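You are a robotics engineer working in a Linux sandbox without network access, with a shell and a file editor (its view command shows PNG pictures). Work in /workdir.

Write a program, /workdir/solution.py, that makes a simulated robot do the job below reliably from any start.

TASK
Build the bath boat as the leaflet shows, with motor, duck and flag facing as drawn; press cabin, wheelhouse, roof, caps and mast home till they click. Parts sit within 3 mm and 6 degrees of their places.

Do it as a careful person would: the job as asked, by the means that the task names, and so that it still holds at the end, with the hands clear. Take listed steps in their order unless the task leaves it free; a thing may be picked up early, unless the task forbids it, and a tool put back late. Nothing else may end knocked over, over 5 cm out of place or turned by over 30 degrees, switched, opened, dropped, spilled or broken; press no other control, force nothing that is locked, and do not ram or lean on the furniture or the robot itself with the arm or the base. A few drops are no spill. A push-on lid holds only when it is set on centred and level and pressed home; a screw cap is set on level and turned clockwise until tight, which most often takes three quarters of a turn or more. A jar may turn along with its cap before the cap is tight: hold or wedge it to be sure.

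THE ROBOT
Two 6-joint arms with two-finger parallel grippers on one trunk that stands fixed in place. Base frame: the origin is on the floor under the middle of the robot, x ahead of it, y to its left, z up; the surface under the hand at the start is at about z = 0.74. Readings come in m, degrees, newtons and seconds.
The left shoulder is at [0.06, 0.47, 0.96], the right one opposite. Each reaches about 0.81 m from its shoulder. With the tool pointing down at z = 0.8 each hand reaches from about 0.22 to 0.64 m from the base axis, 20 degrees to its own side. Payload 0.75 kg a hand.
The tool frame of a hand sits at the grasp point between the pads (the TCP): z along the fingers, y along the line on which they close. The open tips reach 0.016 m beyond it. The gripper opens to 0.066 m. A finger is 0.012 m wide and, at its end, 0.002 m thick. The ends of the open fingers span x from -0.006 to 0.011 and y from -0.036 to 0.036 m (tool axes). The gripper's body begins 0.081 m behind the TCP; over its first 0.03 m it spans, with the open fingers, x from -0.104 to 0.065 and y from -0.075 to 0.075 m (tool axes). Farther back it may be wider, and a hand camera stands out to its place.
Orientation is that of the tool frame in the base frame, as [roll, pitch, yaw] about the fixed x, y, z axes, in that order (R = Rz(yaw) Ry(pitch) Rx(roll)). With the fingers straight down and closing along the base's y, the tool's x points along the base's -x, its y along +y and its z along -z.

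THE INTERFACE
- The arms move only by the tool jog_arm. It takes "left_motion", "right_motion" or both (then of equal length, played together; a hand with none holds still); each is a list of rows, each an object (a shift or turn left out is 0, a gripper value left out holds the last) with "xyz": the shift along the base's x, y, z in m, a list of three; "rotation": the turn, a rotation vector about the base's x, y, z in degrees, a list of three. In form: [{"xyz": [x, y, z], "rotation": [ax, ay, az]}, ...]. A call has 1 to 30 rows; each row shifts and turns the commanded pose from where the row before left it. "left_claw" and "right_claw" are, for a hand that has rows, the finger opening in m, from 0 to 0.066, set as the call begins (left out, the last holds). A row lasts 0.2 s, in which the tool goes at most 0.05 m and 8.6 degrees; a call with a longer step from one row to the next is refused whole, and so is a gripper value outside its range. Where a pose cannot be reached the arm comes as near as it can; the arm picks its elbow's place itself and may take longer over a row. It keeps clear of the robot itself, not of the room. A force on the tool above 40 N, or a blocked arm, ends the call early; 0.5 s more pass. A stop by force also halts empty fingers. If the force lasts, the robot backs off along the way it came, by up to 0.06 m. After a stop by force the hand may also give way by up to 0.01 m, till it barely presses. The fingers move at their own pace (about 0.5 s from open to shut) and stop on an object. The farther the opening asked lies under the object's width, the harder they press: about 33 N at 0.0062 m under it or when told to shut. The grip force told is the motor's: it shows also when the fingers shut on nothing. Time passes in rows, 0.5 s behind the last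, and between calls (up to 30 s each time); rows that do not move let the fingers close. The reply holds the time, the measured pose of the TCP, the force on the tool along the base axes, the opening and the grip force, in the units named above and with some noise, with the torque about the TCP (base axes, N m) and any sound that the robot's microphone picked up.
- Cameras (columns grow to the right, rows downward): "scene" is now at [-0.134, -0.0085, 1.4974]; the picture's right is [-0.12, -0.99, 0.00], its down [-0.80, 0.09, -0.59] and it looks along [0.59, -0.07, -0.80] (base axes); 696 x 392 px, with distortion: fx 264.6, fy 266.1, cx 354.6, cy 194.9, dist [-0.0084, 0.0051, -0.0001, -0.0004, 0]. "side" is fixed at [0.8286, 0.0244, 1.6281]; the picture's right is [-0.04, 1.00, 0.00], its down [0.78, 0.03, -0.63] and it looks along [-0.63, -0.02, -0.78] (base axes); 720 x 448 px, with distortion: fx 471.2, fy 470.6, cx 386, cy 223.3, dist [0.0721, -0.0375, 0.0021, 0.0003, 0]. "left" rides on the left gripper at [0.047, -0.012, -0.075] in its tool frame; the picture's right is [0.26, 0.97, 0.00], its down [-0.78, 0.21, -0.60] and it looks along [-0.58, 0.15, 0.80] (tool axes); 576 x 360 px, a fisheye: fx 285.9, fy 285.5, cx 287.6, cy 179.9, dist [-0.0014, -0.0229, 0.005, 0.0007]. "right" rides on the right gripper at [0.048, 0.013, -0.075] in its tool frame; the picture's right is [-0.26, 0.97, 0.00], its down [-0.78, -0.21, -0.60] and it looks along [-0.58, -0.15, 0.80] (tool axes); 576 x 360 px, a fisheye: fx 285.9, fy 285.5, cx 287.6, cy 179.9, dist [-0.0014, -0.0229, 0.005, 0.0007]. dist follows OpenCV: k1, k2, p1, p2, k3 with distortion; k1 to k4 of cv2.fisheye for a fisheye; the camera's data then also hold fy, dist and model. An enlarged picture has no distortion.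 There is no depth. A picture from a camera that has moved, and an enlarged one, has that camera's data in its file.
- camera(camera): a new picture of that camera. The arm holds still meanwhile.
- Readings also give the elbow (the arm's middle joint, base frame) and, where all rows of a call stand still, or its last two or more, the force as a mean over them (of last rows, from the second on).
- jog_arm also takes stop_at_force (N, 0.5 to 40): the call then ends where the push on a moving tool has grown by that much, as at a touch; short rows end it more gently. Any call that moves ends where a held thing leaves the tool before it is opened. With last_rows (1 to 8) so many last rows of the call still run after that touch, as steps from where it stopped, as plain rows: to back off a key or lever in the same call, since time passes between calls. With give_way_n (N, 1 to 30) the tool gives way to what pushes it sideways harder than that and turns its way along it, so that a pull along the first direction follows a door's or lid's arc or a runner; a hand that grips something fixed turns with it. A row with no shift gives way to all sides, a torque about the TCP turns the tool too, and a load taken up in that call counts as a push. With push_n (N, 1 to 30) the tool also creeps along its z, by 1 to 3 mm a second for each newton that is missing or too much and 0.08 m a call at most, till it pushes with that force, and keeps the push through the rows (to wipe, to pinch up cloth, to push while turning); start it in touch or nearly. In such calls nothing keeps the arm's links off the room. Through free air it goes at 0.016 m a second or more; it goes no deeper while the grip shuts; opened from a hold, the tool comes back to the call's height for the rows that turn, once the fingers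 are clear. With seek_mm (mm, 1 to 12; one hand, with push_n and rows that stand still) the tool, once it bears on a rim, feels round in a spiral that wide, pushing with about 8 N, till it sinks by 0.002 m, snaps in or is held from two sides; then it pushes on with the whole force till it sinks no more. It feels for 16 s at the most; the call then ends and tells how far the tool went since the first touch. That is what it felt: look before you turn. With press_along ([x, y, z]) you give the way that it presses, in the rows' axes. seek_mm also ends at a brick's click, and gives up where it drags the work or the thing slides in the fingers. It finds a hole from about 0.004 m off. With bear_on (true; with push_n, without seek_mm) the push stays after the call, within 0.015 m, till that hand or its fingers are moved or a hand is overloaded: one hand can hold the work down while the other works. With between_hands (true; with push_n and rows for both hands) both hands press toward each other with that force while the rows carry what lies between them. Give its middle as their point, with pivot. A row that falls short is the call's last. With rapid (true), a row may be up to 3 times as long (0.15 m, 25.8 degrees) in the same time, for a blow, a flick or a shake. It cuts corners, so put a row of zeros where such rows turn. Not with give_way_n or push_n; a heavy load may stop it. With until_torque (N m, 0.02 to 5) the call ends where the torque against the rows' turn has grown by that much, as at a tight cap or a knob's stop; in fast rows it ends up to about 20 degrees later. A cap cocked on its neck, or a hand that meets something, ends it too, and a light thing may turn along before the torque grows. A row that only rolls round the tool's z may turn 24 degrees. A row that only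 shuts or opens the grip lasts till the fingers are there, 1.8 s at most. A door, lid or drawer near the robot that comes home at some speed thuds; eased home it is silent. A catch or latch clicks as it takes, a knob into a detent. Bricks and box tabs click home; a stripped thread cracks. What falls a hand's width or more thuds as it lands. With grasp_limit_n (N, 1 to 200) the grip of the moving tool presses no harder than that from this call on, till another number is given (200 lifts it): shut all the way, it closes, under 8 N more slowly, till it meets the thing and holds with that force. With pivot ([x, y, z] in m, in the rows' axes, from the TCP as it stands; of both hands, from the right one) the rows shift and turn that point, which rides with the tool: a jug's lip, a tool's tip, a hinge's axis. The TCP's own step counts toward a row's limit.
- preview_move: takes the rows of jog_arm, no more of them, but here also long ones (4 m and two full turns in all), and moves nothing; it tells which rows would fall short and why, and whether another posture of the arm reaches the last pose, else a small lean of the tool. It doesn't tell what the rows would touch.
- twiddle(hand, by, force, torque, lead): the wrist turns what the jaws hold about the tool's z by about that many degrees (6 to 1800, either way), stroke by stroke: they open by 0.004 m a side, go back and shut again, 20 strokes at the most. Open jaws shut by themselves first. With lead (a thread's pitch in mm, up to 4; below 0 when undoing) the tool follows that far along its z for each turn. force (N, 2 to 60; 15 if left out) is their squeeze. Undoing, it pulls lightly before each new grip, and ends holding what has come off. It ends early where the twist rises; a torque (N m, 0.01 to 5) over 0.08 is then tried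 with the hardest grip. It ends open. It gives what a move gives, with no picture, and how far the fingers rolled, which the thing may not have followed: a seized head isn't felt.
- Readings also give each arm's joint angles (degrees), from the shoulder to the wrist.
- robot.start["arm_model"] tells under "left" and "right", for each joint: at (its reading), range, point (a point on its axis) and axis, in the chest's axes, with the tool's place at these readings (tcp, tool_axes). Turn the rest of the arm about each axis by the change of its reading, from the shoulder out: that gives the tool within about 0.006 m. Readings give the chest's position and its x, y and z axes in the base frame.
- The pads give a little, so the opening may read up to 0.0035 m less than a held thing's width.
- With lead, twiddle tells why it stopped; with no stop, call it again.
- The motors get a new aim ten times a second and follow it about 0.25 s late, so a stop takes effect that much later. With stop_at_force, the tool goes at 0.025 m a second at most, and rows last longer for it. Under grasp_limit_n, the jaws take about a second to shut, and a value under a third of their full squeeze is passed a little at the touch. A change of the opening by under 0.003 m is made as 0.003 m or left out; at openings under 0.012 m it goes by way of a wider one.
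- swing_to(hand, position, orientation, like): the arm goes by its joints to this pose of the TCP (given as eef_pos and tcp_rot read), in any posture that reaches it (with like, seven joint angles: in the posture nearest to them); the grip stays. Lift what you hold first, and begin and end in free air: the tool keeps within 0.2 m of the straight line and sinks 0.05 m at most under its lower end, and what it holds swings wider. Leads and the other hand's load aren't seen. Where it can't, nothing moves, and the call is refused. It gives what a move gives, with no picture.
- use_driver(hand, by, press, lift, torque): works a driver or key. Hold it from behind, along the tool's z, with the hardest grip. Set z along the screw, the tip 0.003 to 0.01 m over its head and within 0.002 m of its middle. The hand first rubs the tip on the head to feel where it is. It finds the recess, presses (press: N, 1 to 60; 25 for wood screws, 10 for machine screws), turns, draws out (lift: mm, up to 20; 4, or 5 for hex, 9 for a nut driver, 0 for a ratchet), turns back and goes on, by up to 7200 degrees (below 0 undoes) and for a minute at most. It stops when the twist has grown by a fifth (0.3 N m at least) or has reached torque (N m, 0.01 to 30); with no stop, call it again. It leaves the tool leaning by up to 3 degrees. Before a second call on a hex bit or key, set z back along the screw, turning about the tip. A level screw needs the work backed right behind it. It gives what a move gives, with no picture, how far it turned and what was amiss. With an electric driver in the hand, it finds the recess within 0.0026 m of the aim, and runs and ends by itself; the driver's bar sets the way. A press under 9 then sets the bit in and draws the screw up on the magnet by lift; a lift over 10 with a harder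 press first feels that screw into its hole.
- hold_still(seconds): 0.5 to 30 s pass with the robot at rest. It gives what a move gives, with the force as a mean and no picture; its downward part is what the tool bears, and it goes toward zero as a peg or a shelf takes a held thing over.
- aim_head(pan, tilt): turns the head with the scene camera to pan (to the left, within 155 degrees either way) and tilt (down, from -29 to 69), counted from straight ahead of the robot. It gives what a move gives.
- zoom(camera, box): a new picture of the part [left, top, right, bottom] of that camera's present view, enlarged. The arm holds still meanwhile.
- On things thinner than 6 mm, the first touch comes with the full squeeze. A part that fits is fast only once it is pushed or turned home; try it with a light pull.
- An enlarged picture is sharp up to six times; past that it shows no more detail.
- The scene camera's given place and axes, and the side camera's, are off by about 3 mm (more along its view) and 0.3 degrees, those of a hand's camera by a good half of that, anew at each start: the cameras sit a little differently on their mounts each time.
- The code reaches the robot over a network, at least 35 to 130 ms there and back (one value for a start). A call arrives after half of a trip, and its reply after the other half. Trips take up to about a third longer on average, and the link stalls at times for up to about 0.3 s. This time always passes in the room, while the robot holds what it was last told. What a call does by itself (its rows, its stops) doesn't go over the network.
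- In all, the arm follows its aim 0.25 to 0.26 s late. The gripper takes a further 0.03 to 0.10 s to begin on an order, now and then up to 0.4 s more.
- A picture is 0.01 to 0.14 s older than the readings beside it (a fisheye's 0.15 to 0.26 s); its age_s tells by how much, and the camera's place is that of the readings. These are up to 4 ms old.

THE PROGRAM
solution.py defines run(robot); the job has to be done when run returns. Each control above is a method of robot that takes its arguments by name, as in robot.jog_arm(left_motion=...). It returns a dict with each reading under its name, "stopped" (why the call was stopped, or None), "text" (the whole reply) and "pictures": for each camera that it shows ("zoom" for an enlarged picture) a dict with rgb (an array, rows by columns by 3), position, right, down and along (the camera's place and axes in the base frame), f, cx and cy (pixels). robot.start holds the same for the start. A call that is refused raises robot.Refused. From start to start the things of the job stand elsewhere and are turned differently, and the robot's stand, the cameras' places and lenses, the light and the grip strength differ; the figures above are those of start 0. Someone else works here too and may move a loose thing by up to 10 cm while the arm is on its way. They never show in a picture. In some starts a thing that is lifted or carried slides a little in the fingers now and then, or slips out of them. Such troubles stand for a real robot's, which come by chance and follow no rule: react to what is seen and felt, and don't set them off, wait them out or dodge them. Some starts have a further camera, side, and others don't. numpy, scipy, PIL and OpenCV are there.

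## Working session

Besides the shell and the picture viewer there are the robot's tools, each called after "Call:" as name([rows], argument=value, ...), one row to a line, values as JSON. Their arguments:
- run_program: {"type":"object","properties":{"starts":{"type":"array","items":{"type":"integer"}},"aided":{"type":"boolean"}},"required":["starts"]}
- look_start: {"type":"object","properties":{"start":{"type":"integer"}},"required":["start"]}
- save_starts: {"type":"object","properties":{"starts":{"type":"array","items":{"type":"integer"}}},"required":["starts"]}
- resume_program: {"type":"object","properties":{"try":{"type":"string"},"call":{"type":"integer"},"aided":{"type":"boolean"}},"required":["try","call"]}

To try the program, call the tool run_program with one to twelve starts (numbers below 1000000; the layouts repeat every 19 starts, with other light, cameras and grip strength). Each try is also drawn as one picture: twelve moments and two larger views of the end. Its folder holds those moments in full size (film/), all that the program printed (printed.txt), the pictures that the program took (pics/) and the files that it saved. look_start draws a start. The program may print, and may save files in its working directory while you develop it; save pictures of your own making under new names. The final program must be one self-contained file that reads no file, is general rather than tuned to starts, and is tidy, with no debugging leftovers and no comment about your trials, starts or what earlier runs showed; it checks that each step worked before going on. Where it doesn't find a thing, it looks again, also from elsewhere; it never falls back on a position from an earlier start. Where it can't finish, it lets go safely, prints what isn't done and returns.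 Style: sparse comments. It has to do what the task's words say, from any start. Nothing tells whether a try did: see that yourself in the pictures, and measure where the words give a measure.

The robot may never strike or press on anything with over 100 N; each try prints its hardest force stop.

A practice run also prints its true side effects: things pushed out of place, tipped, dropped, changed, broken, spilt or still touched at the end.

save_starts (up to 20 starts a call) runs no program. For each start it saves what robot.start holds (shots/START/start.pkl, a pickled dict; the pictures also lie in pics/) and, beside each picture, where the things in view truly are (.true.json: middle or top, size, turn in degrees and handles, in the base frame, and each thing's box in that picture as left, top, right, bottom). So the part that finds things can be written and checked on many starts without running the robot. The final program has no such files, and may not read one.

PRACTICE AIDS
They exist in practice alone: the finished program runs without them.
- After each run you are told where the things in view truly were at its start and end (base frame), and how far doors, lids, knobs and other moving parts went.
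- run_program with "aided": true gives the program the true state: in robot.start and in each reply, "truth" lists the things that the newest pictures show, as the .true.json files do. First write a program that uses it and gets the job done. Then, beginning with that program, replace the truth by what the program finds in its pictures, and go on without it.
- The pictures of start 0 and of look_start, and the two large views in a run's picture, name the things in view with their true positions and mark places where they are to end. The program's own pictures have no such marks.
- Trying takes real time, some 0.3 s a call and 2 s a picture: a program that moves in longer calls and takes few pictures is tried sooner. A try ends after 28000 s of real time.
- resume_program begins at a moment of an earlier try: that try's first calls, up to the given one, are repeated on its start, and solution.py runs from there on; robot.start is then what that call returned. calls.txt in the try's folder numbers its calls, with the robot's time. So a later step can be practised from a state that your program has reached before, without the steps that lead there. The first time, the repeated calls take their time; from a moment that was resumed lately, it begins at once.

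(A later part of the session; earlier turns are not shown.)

View /tmp/a.png

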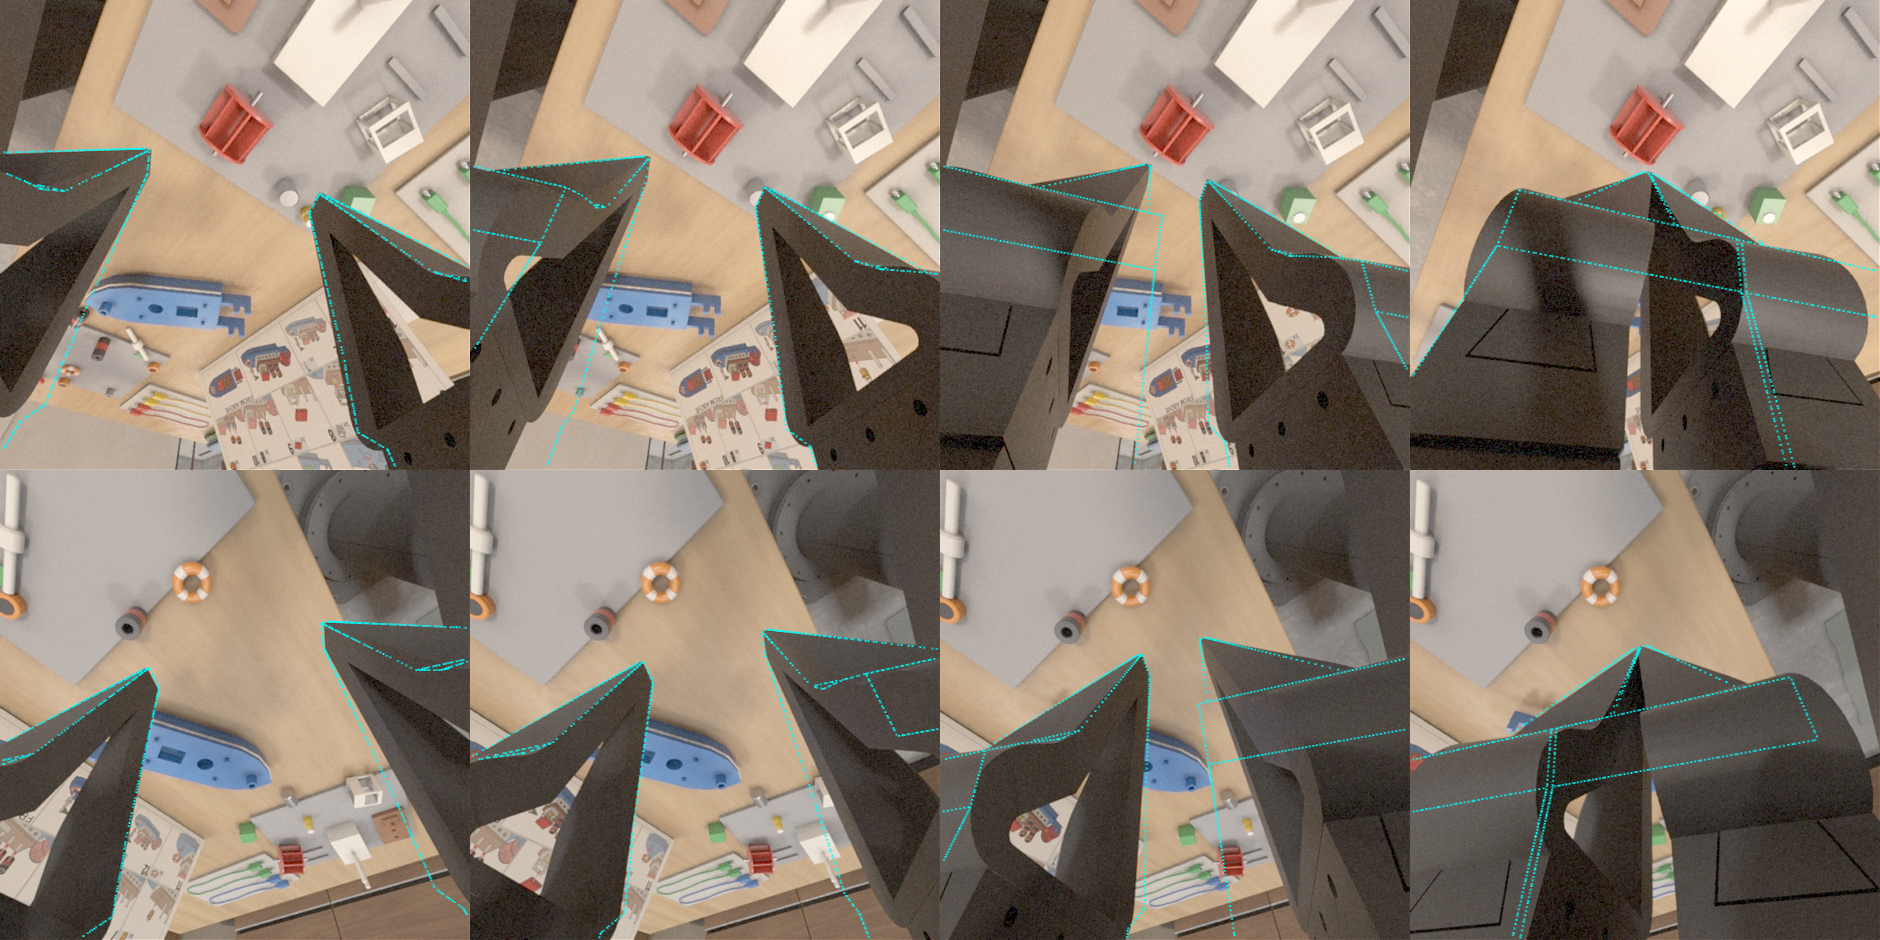

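```bash
cd /workdir; ls -la; ls -la src exp dev; wc -l src/* exp/* dev/*.py
```

```text
total 204
drwxr-xr-x  8 agent agent  4096 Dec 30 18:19 .
drwxr-xr-x 22 root  root   4096 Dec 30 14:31 ..
-rw-r--r--  1 agent agent   794 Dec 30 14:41 an1.py
-rw-r--r--  1 agent agent  1237 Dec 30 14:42 an2.py
-rw-r--r--  1 agent agent   440 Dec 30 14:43 an3.py
-rw-r--r--  1 agent agent   356 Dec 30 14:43 an4.py
-rw-r--r--  1 agent agent   819 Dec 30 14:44 an5.py
-rw-r--r--  1 agent agent   941 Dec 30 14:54 armfit.py
-rw-r--r--  1 agent agent  1675 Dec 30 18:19 calib0.py
-rw-r--r--  1 agent agent  1476 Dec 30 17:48 calib1.py
-rw-r--r--  1 agent agent  1815 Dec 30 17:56 col0.py
-rw-r--r--  1 agent agent  2093 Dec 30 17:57 col1.py
-rw-r--r--  1 agent agent  1536 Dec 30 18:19 dev.py
-rw-r--r--  1 agent agent  1459 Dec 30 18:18 ds.py
drwxr-xr-x  2 agent agent  4096 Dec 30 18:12 exp
-rw-r--r--  1 agent agent  2697 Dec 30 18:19 fingfit.py
-rw-r--r--  1 agent agent  1060 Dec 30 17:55 fitall.py
-rw-r--r--  1 agent agent 20542 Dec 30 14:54 hull0.pkl
-rw-r--r--  1 agent agent  1186 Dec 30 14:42 kin0.py
-rw-r--r--  1 agent agent   589 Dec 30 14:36 mont.py
-rw-r--r--  1 agent agent  4592 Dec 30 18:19 par.json
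-rw-r--r--  1 agent agent  1911 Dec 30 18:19 parfit.py
-rw-r--r--  1 agent agent 37544 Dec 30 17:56 parts0.pkl
drwxr-xr-x  2 agent agent  4096 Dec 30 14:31 pics
-rw-r--r--  1 agent agent   898 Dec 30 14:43 plot.py
drwxr-xr-x 14 agent agent  4096 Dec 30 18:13 runs
drwxr-xr-x 21 agent agent  4096 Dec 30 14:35 shots
-rw-r--r--  1 agent agent   609 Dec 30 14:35 showtrue.py
-rw-r--r--  1 agent agent  8447 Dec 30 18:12 solution.py
drwxr-xr-x  2 agent agent  4096 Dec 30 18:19 src
drwxr-xr-x  3 agent agent  4096 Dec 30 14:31 start0
-rw-r--r--  1 agent agent   923 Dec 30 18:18 t.py
-rw-r--r--  1 agent agent  1246 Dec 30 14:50 tri.py
-rw-r--r--  1 agent agent   309 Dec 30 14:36 truthlib.py
exp:
total 36
drwxr-xr-x 2 agent agent 4096 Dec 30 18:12 .
drwxr-xr-x 8 agent agent 4096 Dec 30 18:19 ..
-rw-r--r-- 1 agent agent 2476 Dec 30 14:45 collect.py
-rw-r--r-- 1 agent agent 4462 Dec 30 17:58 ctl.py
-rw-r--r-- 1 agent agent 7990 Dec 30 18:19 pmodels.py
-rw-r--r-- 1 agent agent 2060 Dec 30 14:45 rig.py
-rw-r--r-- 1 agent agent 1754 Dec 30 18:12 tiny.py

src:
total 48
drwxr-xr-x 2 agent agent 4096 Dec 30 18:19 .
drwxr-xr-x 8 agent agent 4096 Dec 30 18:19 ..
-rw-r--r-- 1 agent agent 1993 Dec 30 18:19 a_math.py
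-rw-r--r-- 1 agent agent 4397 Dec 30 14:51 b_shape.py
-rw-r--r-- 1 agent agent 2693 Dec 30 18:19 c_colour.py
-rw-r--r-- 1 agent agent 8242 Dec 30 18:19 d_view.py
-rw-r--r-- 1 agent agent 4707 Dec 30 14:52 e_fit.py
-rw-r--r-- 1 agent agent 2699 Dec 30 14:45 k_kin.py
   99 src/a_math.py
   97 src/b_shape.py
   51 src/c_colour.py
  155 src/d_view.py
   93 src/e_fit.py
   59 src/k_kin.py
   47 exp/collect.py
   89 exp/ctl.py
  130 exp/pmodels.py
   41 exp/rig.py
   42 exp/tiny.py
  903 totalls: cannot access 'dev': No such file or directory
wc: 'dev/*.py': No such file or directory
```

```bash
cd /workdir; cat src/a_math.py src/b_shape.py src/c_colour.py
```

```text
import functools
import itertools
import math

import cv2
import numpy as np
from scipy.ndimage import gaussian_filter
from scipy.spatial import ConvexHull, Delaunay, cKDTree
from scipy.spatial.transform import Rotation

MM = 0.001
DEG = math.pi / 180
EX, EY, EZ = np.eye(3)


def unit(v):
    v = np.asarray(v, float)
    return v / np.maximum(np.linalg.norm(v, axis=-1, keepdims=True), 1e-12)


def rot(v):
    return cv2.Rodrigues(np.asarray(v, float).reshape(3, 1).copy())[0]


def rotvec(R):
    return Rotation.from_matrix(R).as_rotvec()


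def rx(a):
    c, s = math.cos(a), math.sin(a)
    return np.array([[1, 0, 0], [0, c, -s], [0, s, c]])


def ry(a):
    c, s = math.cos(a), math.sin(a)
    return np.array([[c, 0, s], [0, 1, 0], [-s, 0, c]])


def rz(a):
    c, s = math.cos(a), math.sin(a)
    return np.array([[c, -s, 0], [s, c, 0], [0, 0, 1]])


def pose(p=(0, 0, 0), R=None):
    T = np.eye(4)
    T[:3, 3] = p
    if R is not None:
        T[:3, :3] = R
    return T


def inv(T):
    return pose(-T[:3, :3].T @ T[:3, 3], T[:3, :3].T)


def apply(T, P):
    return P @ T[:3, :3].T + T[:3, 3]


def shifted(T, d):
    return pose(T[:3, 3] + d, T[:3, :3])


def gap(A, B):
    """Shift and turn that take pose A to pose B."""
    return np.r_[B[:3, 3] - A[:3, 3], rotvec(B[:3, :3] @ A[:3, :3].T)]


def moved(T, d):
    return pose(T[:3, 3] + d[:3], rot(d[3:]) @ T[:3, :3])


def norm(v):
    return float(np.linalg.norm(v))


def angle(a, b):
    return math.acos(float(np.clip(unit(a) @ unit(b), -1, 1)))


def wrap(a):
    return (a + math.pi) % (2 * math.pi) - math.pi


def heading(T):
    return math.atan2(T[1, 0], T[0, 0])


def align(a, b):
    """Smallest rotation that takes direction a to direction b."""
    axis = np.cross(unit(a), unit(b))
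    if norm(axis) < 1e-9:
        axis = np.cross(a, EX if abs(unit(a)[0]) < 0.9 else EY)
    return rot(unit(axis) * angle(a, b))


def skew(v):
    return np.array([[0, -v[2], v[1]], [v[2], 0, -v[0]], [-v[1], v[0], 0]])


# ---------------------------------------------------------------- shapes (drawn in mm)

BLUE, GREEN, RED, WHITE, BROWN, YELLOW, ORANGE, BLACK, STEEL, NAVY, WOOD, GREY, HAND = range(13)


def rect(x0, x1, y0, y1):
    return np.array([[x0, y0], [x1, y0], [x1, y1], [x0, y1]], float)


def square(half, x=0.0, y=0.0):
    return rect(x - half, x + half, y - half, y + half)


def circle(r, x=0.0, y=0.0, n=32):
    a = np.arange(n) * 2 * math.pi / n
    r = r * (1 + (math.pi / n) ** 2 / 3)
    return np.c_[x + r * np.cos(a), y + r * np.sin(a)]


def level(outline, z):
    return np.c_[outline, np.full(len(outline), float(z))]


class Shape:
    """A surface of flat quadrilaterals, with the creases and colours a camera sees of it."""

    def __init__(self):
        self.corners, self.colours, self.keys = [], [], []

    def face(self, points, colour, key=None):
        self.corners.append([points[min(i, len(points) - 1)] for i in range(4)])
        self.colours.append(colour)
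        self.keys.append(key)

    def loft(self, rings, colour, T=None, smooth=False):
        rings = [apply(T, r) for r in rings] if T is not None else rings
        n, first = len(rings[0]), len(self.keys)
        for k, (a, b) in enumerate(zip(rings, rings[1:])):
            for i in range(n):
                j = (i + 1) % n
                tint = colour(k, i) if callable(colour) else colour
                flat = n < 12 or abs(np.cross(a[1] - a[0], a[2] - a[0]) @ (b[0] - a[0])) < 1e-9
                self.face([a[i], a[j], b[j], b[i]], tint,
                          (first, tint) if smooth else None if flat else (first, k, tint))
        return self

    def cover(self, outline, z, colour, holes=(), up=True, T=None):
        points = np.vstack([outline, *holes])
        for corners in Delaunay(points).simplices:
            mid = tuple(points[corners].mean(0))
            if all(cv2.pointPolygonTest(h.astype(np.float32), mid, False) < 0 for h in holes):
                P = level(points[corners], z)[::1 if up else -1]
                self.face(P if T is None else apply(T, P), colour)
        return self

    def prism(self, sections, colour, T=None):
        self.loft([level(o, z) for o, z in sections], colour, T)
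        self.cover(*sections[0], colour, up=False, T=T)
        return self.cover(*sections[-1], colour, T=T)

    def box(self, x0, x1, y0, y1, z0, z1, colour, T=None):
        return self.prism([(rect(x0, x1, y0, y1), z0), (rect(x0, x1, y0, y1), z1)], colour, T)

    def lathe(self, profile, colour, T=None, smooth=False, n=32):
        return self.loft([level(circle(r, n=n), z) for r, z in profile], colour, T, smooth)

    def done(self):
        raw = np.array(self.corners, float)
        normals = np.cross(raw[:, 2] - raw[:, 0], raw[:, 3] - raw[:, 1])
        self.areas = np.linalg.norm(normals, axis=1) / 2 * MM * MM
        self.normals = unit(normals)
        self.colours = np.array(self.colours)
        planes = np.round(np.c_[self.normals * 50, (self.normals * raw[:, 0]).sum(1) * 5 + 0.013])
        names = {}
        self.patches = np.array([names.setdefault(key or (*plane, c), len(names))
                                 for key, plane, c in zip(self.keys, planes.tolist(), self.colours)])
        _, self.firsts, index = np.unique(np.round(raw.reshape(-1, 3), 3), axis=0,
                                          return_index=True, return_inverse=True)
        self.points = raw.reshape(-1, 3)[self.firsts] * MM
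        self.quads = index.reshape(-1, 4)
        self.offsets = (self.normals * self.points[self.quads[:, 0]]).sum(1)
        sides = {}
        for f, quad in enumerate(self.quads.tolist()):
            for a, b in zip(quad, quad[1:] + quad[:1]):
                if a != b:
                    sides.setdefault((min(a, b), max(a, b)), []).append(f)
        self.edges = np.array([(*ends, faces[i], faces[min(i + 1, len(faces) - 1)])
                               for ends, faces in sides.items() for i in range(0, len(faces), 2)])
        f, g = self.edges[:, 2:].T
        self.creased = (self.patches[f] != self.patches[g]) | (f == g)
        self.low, self.high = self.points.min(0), self.points.max(0)
        self.middle = (self.low + self.high) / 2
        self.radius = float(np.linalg.norm(self.points - self.middle, axis=1).max())
        self.convex = self.points[ConvexHull(self.points).vertices]
        return self



# ---------------------------------------------------------------- colours

# Red, green, blue in plain light; log gloss; spread of brightness; share in deep shade.
PAINTS = {
    BLUE: (59, 101, 161, -3.6, 0.45, 0.4), GREEN: (68, 129, 61, -4.1, 0.45, 0.35),
    RED: (155, 37, 24, -4.2, 0.5, 0.5), WHITE: (202, 183, 160, -3.6, 0.5, 0.3),
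    BROWN: (124, 77, 53, -4.8, 0.45, 0.2), YELLOW: (177, 127, 9, -4.3, 0.45, 0.5),
    ORANGE: (191, 96, 20, -4.0, 0.42, 0.5), BLACK: (46, 41, 37, -5.0, 0.8, 0.25),
    STEEL: (125, 115, 105, -3.6, 0.9, 0.15), NAVY: (38, 57, 73, -4.8, 0.45, 0.3),
    WOOD: (168, 122, 78, -5.5, 0.45, 0.12), GREY: (126, 116, 106, -3.9, 0.42, 0.12),
    HAND: (34, 29, 24, -6.5, 0.65, 0.45)}
BINS = 48


def colour_bin(rgb):
    i = (np.sqrt(np.maximum(rgb, 0) / 255) * (BINS - 1) + 0.5).astype(np.int32)
    return (i[..., 0] * BINS + i[..., 1]) * BINS + i[..., 2]


@functools.lru_cache(None)
def colour_odds():
    """For each paint and pixel colour: log odds of that paint against the usual background."""
    chance = np.random.default_rng(1)
    n, u = chance.normal(size=(60000, 6)), chance.random((60000, 3))
    density = []
    for *rgb, gloss, wide, deep in PAINTS.values():
        shade = np.clip(1 - u[:, 0] / deep, 0, 1)
        warm = 0.6 * deep * u[:, 1] ** 3 + 0.4 * shade * u[:, 2] + 0.11 * n[:, 4]
        light = np.exp((wide * n[:, 0] - 3.5 * shade ** 2)[:, None] + 0.055 * n[:, 1:4] + np.outer(warm, [1, 0, -1.15]))
        glare = np.outer(np.exp(np.minimum(gloss + 1.3 * n[:, 5], -0.3)), [1.2, 1, 0.85])
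        seen = 255 * np.minimum(((np.array(rgb) / 255) ** 2.2 + glare) * light, 1) ** (1 / 2.2)
        counts = np.bincount(colour_bin(seen), minlength=BINS ** 3).reshape(BINS, BINS, BINS) / len(n)
        density.append((0.9 * gaussian_filter(counts, 0.7) + 0.1 * gaussian_filter(counts, 2.0)).ravel() + 1e-7)
    density = np.array(density)
    usual = 0.3 * density[WOOD] + 0.3 * density[GREY] + 0.4 * density.mean(0) + 1e-6
    odds = np.clip(np.log(density / usual), -4, 2.5)
    return np.vstack([odds, np.zeros(BINS ** 3)]).astype(np.float32)


def colour_agreement(view, line, colours):
    """How well the paints expected on the two sides suit an edge at each place of these lines."""
    bins = colour_bin(view.sample(view.smooth, line))
    odds = colour_odds()
    before, after = bins[:, :-6], bins[:, 6:]
    a, b = colours.T[:, :, None]
    right = odds[a, before] + odds[b, after]
    spill = np.where(a == b, 0, np.maximum(odds[a, after] - odds[b, after], 0)
                     + np.maximum(odds[b, before] - odds[a, before], 0))
    return 0.12 + 0.88 / (1 + np.exp(-1.2 * (np.minimum(right, 1.0) + 2.0 - 1.3 * spill)))
```

```bash
cd /workdir; cat src/d_view.py src/e_fit.py src/k_kin.py
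```

```text
# ---------------------------------------------------------------- seeing

def spread(counts):
    """For runs of these lengths: which run each item is in, and its place in that run."""
    run = np.repeat(np.arange(len(counts)), counts)
    return run, np.arange(len(run)) - np.repeat(np.cumsum(counts) - counts, counts)


class View:
    """An undistorted picture, and the pose of its camera (x right, y down, z ahead)."""

    def __init__(self, picture, T=None):
        self.rgb = np.asarray(picture["rgb"])
        self.f = float(picture["f"])
        self.centre = np.array([picture["cx"], picture["cy"]], float) - 0.5
        self.size = np.array(self.rgb.shape[1::-1])
        self.T = camera_pose(picture) if T is None else T
        self.smooth = cv2.GaussianBlur(self.rgb.astype(np.float32), (0, 0), 0.8)
        self.cache = {}

    def project(self, P):
        P = (P - self.T[:3, 3]) @ self.T[:3, :3]
        return P[..., :2] / np.maximum(P[..., 2:], 1e-3) * self.f + self.centre, P[..., 2]

    def ray(self, uv):
        d = (np.asarray(uv, float) - self.centre) / self.f
        return np.concatenate([d, np.ones_like(d[..., :1])], -1) @ self.T[:3, :3].T

    def on_plane(self, uv, z):
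        d = self.ray(uv)
        return self.T[:3, 3] + d * ((z - self.T[2, 3]) / np.minimum(d[..., 2:], -1e-3))

    def holds(self, uv, border=0):
        return np.all((uv >= border) & (uv <= self.size - 1 - border), axis=-1)

    def sample(self, image, uv):
        return cv2.remap(image, uv.astype(np.float32), None, cv2.INTER_LINEAR,
                         borderMode=cv2.BORDER_REPLICATE)

    def grain(self):
        """Edge direction at each pixel as a doubled angle, fading out where the edge is faint."""
        if "grain" not in self.cache:
            gx, gy = (cv2.Sobel(self.smooth, cv2.CV_32F, *d, scale=1 / 8) for d in ((1, 0), (0, 1)))
            terms = np.dstack([(gx * gx - gy * gy).sum(2), 2 * (gx * gy).sum(2), (gx * gx + gy * gy).sum(2)])
            terms = cv2.GaussianBlur(terms, (0, 0), 0.7)
            self.cache["grain"] = terms[..., :2] / (terms[..., 2:] + 6 * self.noise() ** 2 + 4)
        return self.cache["grain"]

    def noise(self):
        if "noise" not in self.cache:
            step = np.linalg.norm(self.smooth[::3, 2::3][:, :150] - self.smooth[::3, :-2:3][:, :150], axis=2) / 2
            self.cache["noise"] = max(0.3, float(np.percentile(step, 40)))
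        return self.cache["noise"]


def camera_pose(picture):
    axes = np.array([picture["right"], picture["down"], picture["along"]]).T
    return pose(picture["position"], Rotation.from_matrix(axes).as_matrix())


class Drawing:
    """What a view would show of these (shape, pose) bodies, round the first `own` of them."""

    def __init__(self, view, bodies, own=1, limit=300):
        self.view, self.bodies, self.own = view, bodies, own
        self.seen = [view.project(apply(T, s.points)) for s, T in bodies]
        self.front = [s.normals @ apply(inv(T), view.T[:3, 3]) > s.offsets + 1e-7 for s, T in bodies]
        uv = np.vstack([uv for uv, _ in self.seen[:own]])
        self.corner = np.clip(np.floor(uv.min(0)) - 6, 0, view.size - 2)
        extent = np.clip(np.ceil(uv.max(0)) + 6, self.corner + 2, view.size) - self.corner
        self.scale = min(2.0, limit / math.sqrt(extent.prod()))
        self.w, self.h = (extent * self.scale).astype(int) + 1
        parts = []
        for k, ((s, _), (uv, z), front) in enumerate(zip(bodies, self.seen, self.front)):
            faces = np.flatnonzero(front & (z[s.quads].min(1) > 0.004))
            parts.append(((uv[s.quads[faces]] - self.corner) * self.scale, 1 / z[s.quads[faces]],
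                          np.full(len(faces), k), s.patches[faces] + 1000 * k, s.colours[faces]))
        uv, near, body, patch, colour = (np.concatenate(p) for p in zip(*parts))
        self.face, self.near = self.rasterise(uv, near)
        self.body, self.patch, self.colour = (np.r_[a, -1] for a in (body, patch, colour))

    def rasterise(self, uv, near):
        x, y = uv[..., 0], uv[..., 1]
        ax, ay, an = (v[:, 2] - v[:, 0] for v in (x, y, near))
        bx, by, bn = (v[:, 3] - v[:, 1] for v in (x, y, near))
        det = ax * by - ay * bx
        top = np.clip(np.ceil(y.min(1)), 0, self.h).astype(int)
        rows = np.clip(np.floor(y.max(1)) + 1, 0, self.h).astype(int) - top
        f, row = spread(np.where((np.abs(det) > 1e-6) & (x.max(1) >= 0) & (x.min(1) < self.w), rows, 0))
        row = row + top[f]
        x0, y0, x1, y1 = x[f], y[f], np.roll(x, -1, 1)[f], np.roll(y, -1, 1)[f]
        t = (row[:, None] - y0) / np.where(y1 == y0, 1e-12, y1 - y0)
        cut, crosses = x0 + t * (x1 - x0), (t >= 0) & (t <= 1)
        left = np.clip(np.ceil(np.where(crosses, cut, 1e9).min(1)), 0, self.w).astype(int)
        right = np.clip(np.floor(np.where(crosses, cut, -1e9).max(1)) + 1, 0, self.w).astype(int)
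        per_x, per_y = (an * by - ay * bn)[f] / det[f], (ax * bn - an * bx)[f] / det[f]
        start = near[f, 0] + per_x * (left - x0[:, 0]) + per_y * (row - y0[:, 0])
        span, i = spread(np.maximum(right - left, 0))
        keys = (((start[span] + per_x[span] * i) * 1e6).astype(np.int64) << 16) + (f + 1)[span]
        depth = np.zeros(self.h * self.w, np.int64)
        np.maximum.at(depth, (row * self.w + left)[span] + i, keys)
        depth = depth.reshape(self.h, self.w)
        return (depth & 0xFFFF) - 1, (depth >> 16) / 1e6

    def at(self, uv):
        x, y = np.moveaxis(np.round((uv - self.corner) * self.scale).astype(int), -1, 0)
        x, y = np.clip(x, 0, self.w - 1), np.clip(y, 0, self.h - 1)
        return self.face[y, x], 1 / np.maximum(self.near[y, x], 1e-3)

    def outline(self, count=400):
        """Evenly spaced points on the visible creases and contours."""
        found = []
        for k in range(self.own):
            (s, T), (uv, z), front = self.bodies[k], self.seen[k], self.front[k]
            a, b, f, g = s.edges.T
            e = np.flatnonzero(((s.creased & (front[f] | front[g])) | (front[f] != front[g]))
                               & (np.minimum(z[a], z[b]) > 0.01))
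            found.append((apply(T, s.points[a[e]]), apply(T, s.points[b[e]]), uv[b[e]] - uv[a[e]],
                          np.full(len(e), k), e, s.patches[s.edges[e, 2:]] + 1000 * k))
        A, B, run, body, edge, beside = (np.concatenate(p) for p in zip(*found))
        lengths = np.linalg.norm(run, axis=1)
        ends = np.cumsum(lengths)
        marks = np.arange(0.3, lengths.sum(), max(1.0, lengths.sum() / (5 * count)))
        e = np.searchsorted(ends, marks)
        t = 1 - (ends[e] - marks) / lengths[e]
        P = A[e] + t[:, None] * (B[e] - A[e])
        uv, z = self.view.project(P)
        across = run[e][:, ::-1] * [1, -1] / lengths[e, None]
        pixel = max(1.0, 1 / self.scale)
        face, depth = self.at(uv[:, None] + across[:, None] * (pixel * np.array([-1.1, 1.1, -3.5, 3.5]))[:, None])
        slack = 0.0002 + 3 * pixel * z / self.view.f
        patch, behind = self.patch[face[:, :2]], (depth[:, :2] - z[:, None]) / slack[:, None]
        mine = (patch[:, :, None] == beside[e, None]).any(2) & (np.abs(behind) < 1 + 0.004 / slack[:, None])
        ok = self.view.holds(uv, 3) & (patch[:, 0] != patch[:, 1]) & (mine | (behind > -1.5)).all(1)
        ok &= (mine | ((np.abs(behind) < 1) & (self.body[face[:, :2]] == body[e, None]))).any(1)
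        ok &= ((self.colour[face] != HAND) | (self.body[face] < self.own)).all(1)
        keep = np.flatnonzero(ok)
        keep = keep[np.linspace(0, len(keep) - 1, min(count, len(keep))).astype(int)]
        e = e[keep]
        return Outline(P[keep], unit(B[e] - A[e]), self.colour[face[keep, 2:]], body[e], edge[e], t[keep],
                       patch[keep] == self.patch[face[keep, 2:]])


class Outline:
    def __init__(self, P, along, colours, body, edge, t, alone):
        self.P, self.along, self.colours, self.body = P, along, colours, body
        self.edge, self.t, self.alone = edge, t, alone

    def locate(self, view, T=np.eye(4)):
        P = apply(T, self.P)
        uv, z = view.project(P)
        run = unit(view.project(P + 1e-4 * self.along @ T[:3, :3].T)[0] - uv)
        return P, uv, z, run[:, ::-1] * [1, -1]


def edge_candidates(view, uv, across, reach, colours=None, keep=4):
    """The likeliest edges along each point's normal: their offsets in pixels and their weights."""
    steps = np.arange(-reach - 3, reach + 4, dtype=float)
    line = uv[:, None] + across[:, None] * steps[:, None]
    side = across[:, None, ::-1] * [1.3, -1.3]
    a, b = view.sample(view.smooth, line + side), view.sample(view.smooth, line - side)
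    profile = (a + b + view.sample(view.smooth, line)) / 3
    rise = np.linalg.norm(profile[:, 2:] - profile[:, :-2], axis=2) / 2
    drift = np.linalg.norm((a - b)[:, 1:-1], axis=2) / 2.6
    before, here, after = rise[:, 1:-3], rise[:, 2:-2], rise[:, 3:-1]
    floor = 2.2 * view.noise() + 0.5
    weight = here ** 2 / (here ** 2 + floor ** 2) * (here / (here + 6)) ** 0.5
    weight *= (here ** 2 / (here ** 2 + drift[:, 2:-2] ** 2 + 1e-6)) ** 4
    weight *= (here >= before) & (here > after) & view.holds(line[:, 3:-3], 1)
    if colours is not None:
        weight *= colour_agreement(view, line, colours)
    offset = steps[3:-3] + 0.5 * (before - after) / np.minimum(before - 2 * here + after, -1e-6)
    best = np.argsort(-weight, 1)[:, :keep]
    weight = np.take_along_axis(weight, best, 1)
    return np.where(weight > 0, np.take_along_axis(offset, best, 1), 0), weight


def sensitivity(view, P, uv, z, across, pivot):
    """Pixels along each normal per shift and turn of the bodies about the pivot."""
    n = np.c_[across, -(across * (uv - view.centre)).sum(1) / view.f] * (view.f / z)[:, None]
    n = n @ view.T[:3, :3].T
    return np.c_[n, np.cross(P - pivot, n)]


def best_shift(view, uv, across, reach, stride=1):
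    """Scores of all shifts of an outline in the picture, by how well edge directions agree."""
    grain = view.grain()
    doubled = np.c_[across[:, 0] ** 2 - across[:, 1] ** 2, 2 * across[:, 0] * across[:, 1]].astype(np.float32)
    steps = np.arange(-reach, reach + 1, stride)
    x, y = (np.clip(np.round(uv[:, k, None]).astype(int) + steps, 0, view.size[k] - 1) for k in (0, 1))
    return np.einsum("nyxk,nk->yx", grain[y[:, :, None], x[:, None, :]], doubled) / len(uv), steps


class Fit:
    """Moves a group of bodies, as one, until their outline lies on the picture's edges.

    sigma is how far off they may be: three shifts and three turns about the pivot, or a covariance."""

    def __init__(self, view, bodies, sigma, others=(), pivot=None, reach=(12, 6, 3), count=300, colour=True):
        self.view, self.start, self.others, self.colour = view, bodies, list(others), colour
        self.pivot = apply(bodies[0][1], bodies[0][0].middle) if pivot is None else pivot
        sigma = np.asarray(sigma, float)
        self.prior = np.linalg.inv(np.diag(sigma ** 2) if sigma.ndim == 1 else sigma)
        self.change, self.score, self.count = np.zeros(6), 0.0, count
        self.information = np.zeros((6, 6))
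        for r in reach:
            if not self.step(r):
                break

    @property
    def motion(self):
        return pose(self.pivot + self.change[:3], rot(self.change[3:])) @ pose(-self.pivot)

    @property
    def bodies(self):
        M = self.motion
        return [(s, M @ T) for s, T in self.start]

    @property
    def T(self):
        return self.motion @ self.start[0][1]

    def step(self, reach):
        view = self.view
        self.drawing = Drawing(view, self.bodies + self.others, len(self.start), 160 if reach > 4 else 300)
        self.outline = o = self.drawing.outline(self.count)
        if len(o.P) < 12:
            self.score = 0.0
            return False
        P, uv, z, across = o.locate(view)
        offset, weight = edge_candidates(view, uv, across, reach, o.colours if self.colour else None)
        J = sensitivity(view, P, uv, z, across, self.pivot + self.change[:3])
        trust = np.where(o.alone.all(1), 1.0, 0.5) * min(1.0, 60 / len(P))
        x = np.zeros(6)
        for blur in np.geomspace(reach * 0.55, max(0.6, reach * 0.13), 9):
            near = weight * np.exp(-0.5 * ((offset - (J @ x)[:, None]) / blur) ** 2)
            total = near.sum(1) + 1e-9
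            target = (near * offset).sum(1) / total
            w = trust * total / (total + 0.12) / blur ** 2
            self.information = J.T @ (J * w[:, None])
            x = np.linalg.solve(self.information + self.prior, J.T @ (w * target) - self.prior @ self.change)
        self.change = np.r_[self.change[:3] + x[:3], rotvec(rot(x[3:]) @ rot(self.change[3:]))]
        self.J, self.weights, self.residual = J, w, target - J @ x
        self.matched = (weight * np.exp(-0.5 * ((offset - (J @ x)[:, None]) / 0.9) ** 2)).max(1)
        self.score = float(self.matched.mean())
        return True


class Kinematics:
    """Closed-form model of one arm: waist, shoulder, elbow and a three-axis wrist."""

    def __init__(self, model, chest):
        used = [0, 1, 3, 4, 5, 6]
        points = np.array(model["point"])[used]
        self.shoulder = points[1] + np.round(chest, 3)
        side = float(np.sign(model["axis"][0][2]))
        self.signs = np.array([side, 1, 1, side, 1, side])
        limits = np.radians(np.array(model["range"])[used]) * self.signs[:, None]
        self.low, self.high = limits.min(1), limits.max(1)
        upper = points[2] - points[1]
        self.upper = norm(upper)
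        out = rz(side * model["at"][0] * DEG) @ EX
        self.crook = math.atan2(upper @ out, upper[2]) - model["at"][1] * DEG
        self.fore = norm(points[4] - points[2])
        self.hand = norm(np.array(model["tcp"]) - points[4])

    def chain(self, q):
        R0 = rz(q[0])
        R2 = R0 @ ry(q[1] + q[2])
        R3 = R2 @ rz(q[3])
        R = R3 @ ry(q[4]) @ rz(q[5])
        elbow = self.shoulder + self.upper * (R0 @ ry(q[1] + self.crook))[:, 2]
        wrist = elbow + self.fore * R2[:, 2]
        axes = np.array([EZ, R0[:, 1], R0[:, 1], R2[:, 2], R3[:, 1], R[:, 2]])
        points = np.array([self.shoulder, self.shoulder, elbow, wrist, wrist, wrist])
        return pose(wrist + self.hand * R[:, 2], R), axes, points

    def forward(self, q):
        return self.chain(q)[0]

    def jacobian(self, q):
        T, axes, points = self.chain(q)
        return np.vstack([np.cross(axes, T[:3, 3] - points).T, axes.T])

    def stretch(self, T):
        return norm(T[:3, 3] - self.hand * T[:3, 2] - self.shoulder)

    def inverse(self, T, near=None, margin=0.0):
        """Joint angles for a tool pose, or None; with near, those that continue from it."""
        w = T[:3, 3] - self.hand * T[:3, 2] - self.shoulder
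        d = norm(w)
        c = (d * d - self.upper ** 2 - self.fore ** 2) / (2 * self.upper * self.fore)
        if abs(c) >= 1:
            return None
        bend = math.acos(c)
        lean = math.atan2(math.hypot(w[0], w[1]), w[2])
        lean -= math.atan2(self.fore * math.sin(bend), self.upper + self.fore * c)
        q = [math.atan2(w[1], w[0]), lean - self.crook, bend + self.crook]
        W = (rz(q[0]) @ ry(q[1] + q[2])).T @ T[:3, :3]
        q += [math.atan2(W[1, 2], W[0, 2]), math.acos(min(1, W[2, 2])), math.atan2(W[2, 1], -W[2, 0])]
        q = np.array(q)
        if near is not None:
            other = q + [0, 0, 0, math.pi, -2 * q[4], math.pi]
            return min((near + wrap(v - near) for v in (q, other)), key=lambda v: norm(v - near))
        return q if np.all((q > self.low + margin) & (q < self.high - margin)) else None
```

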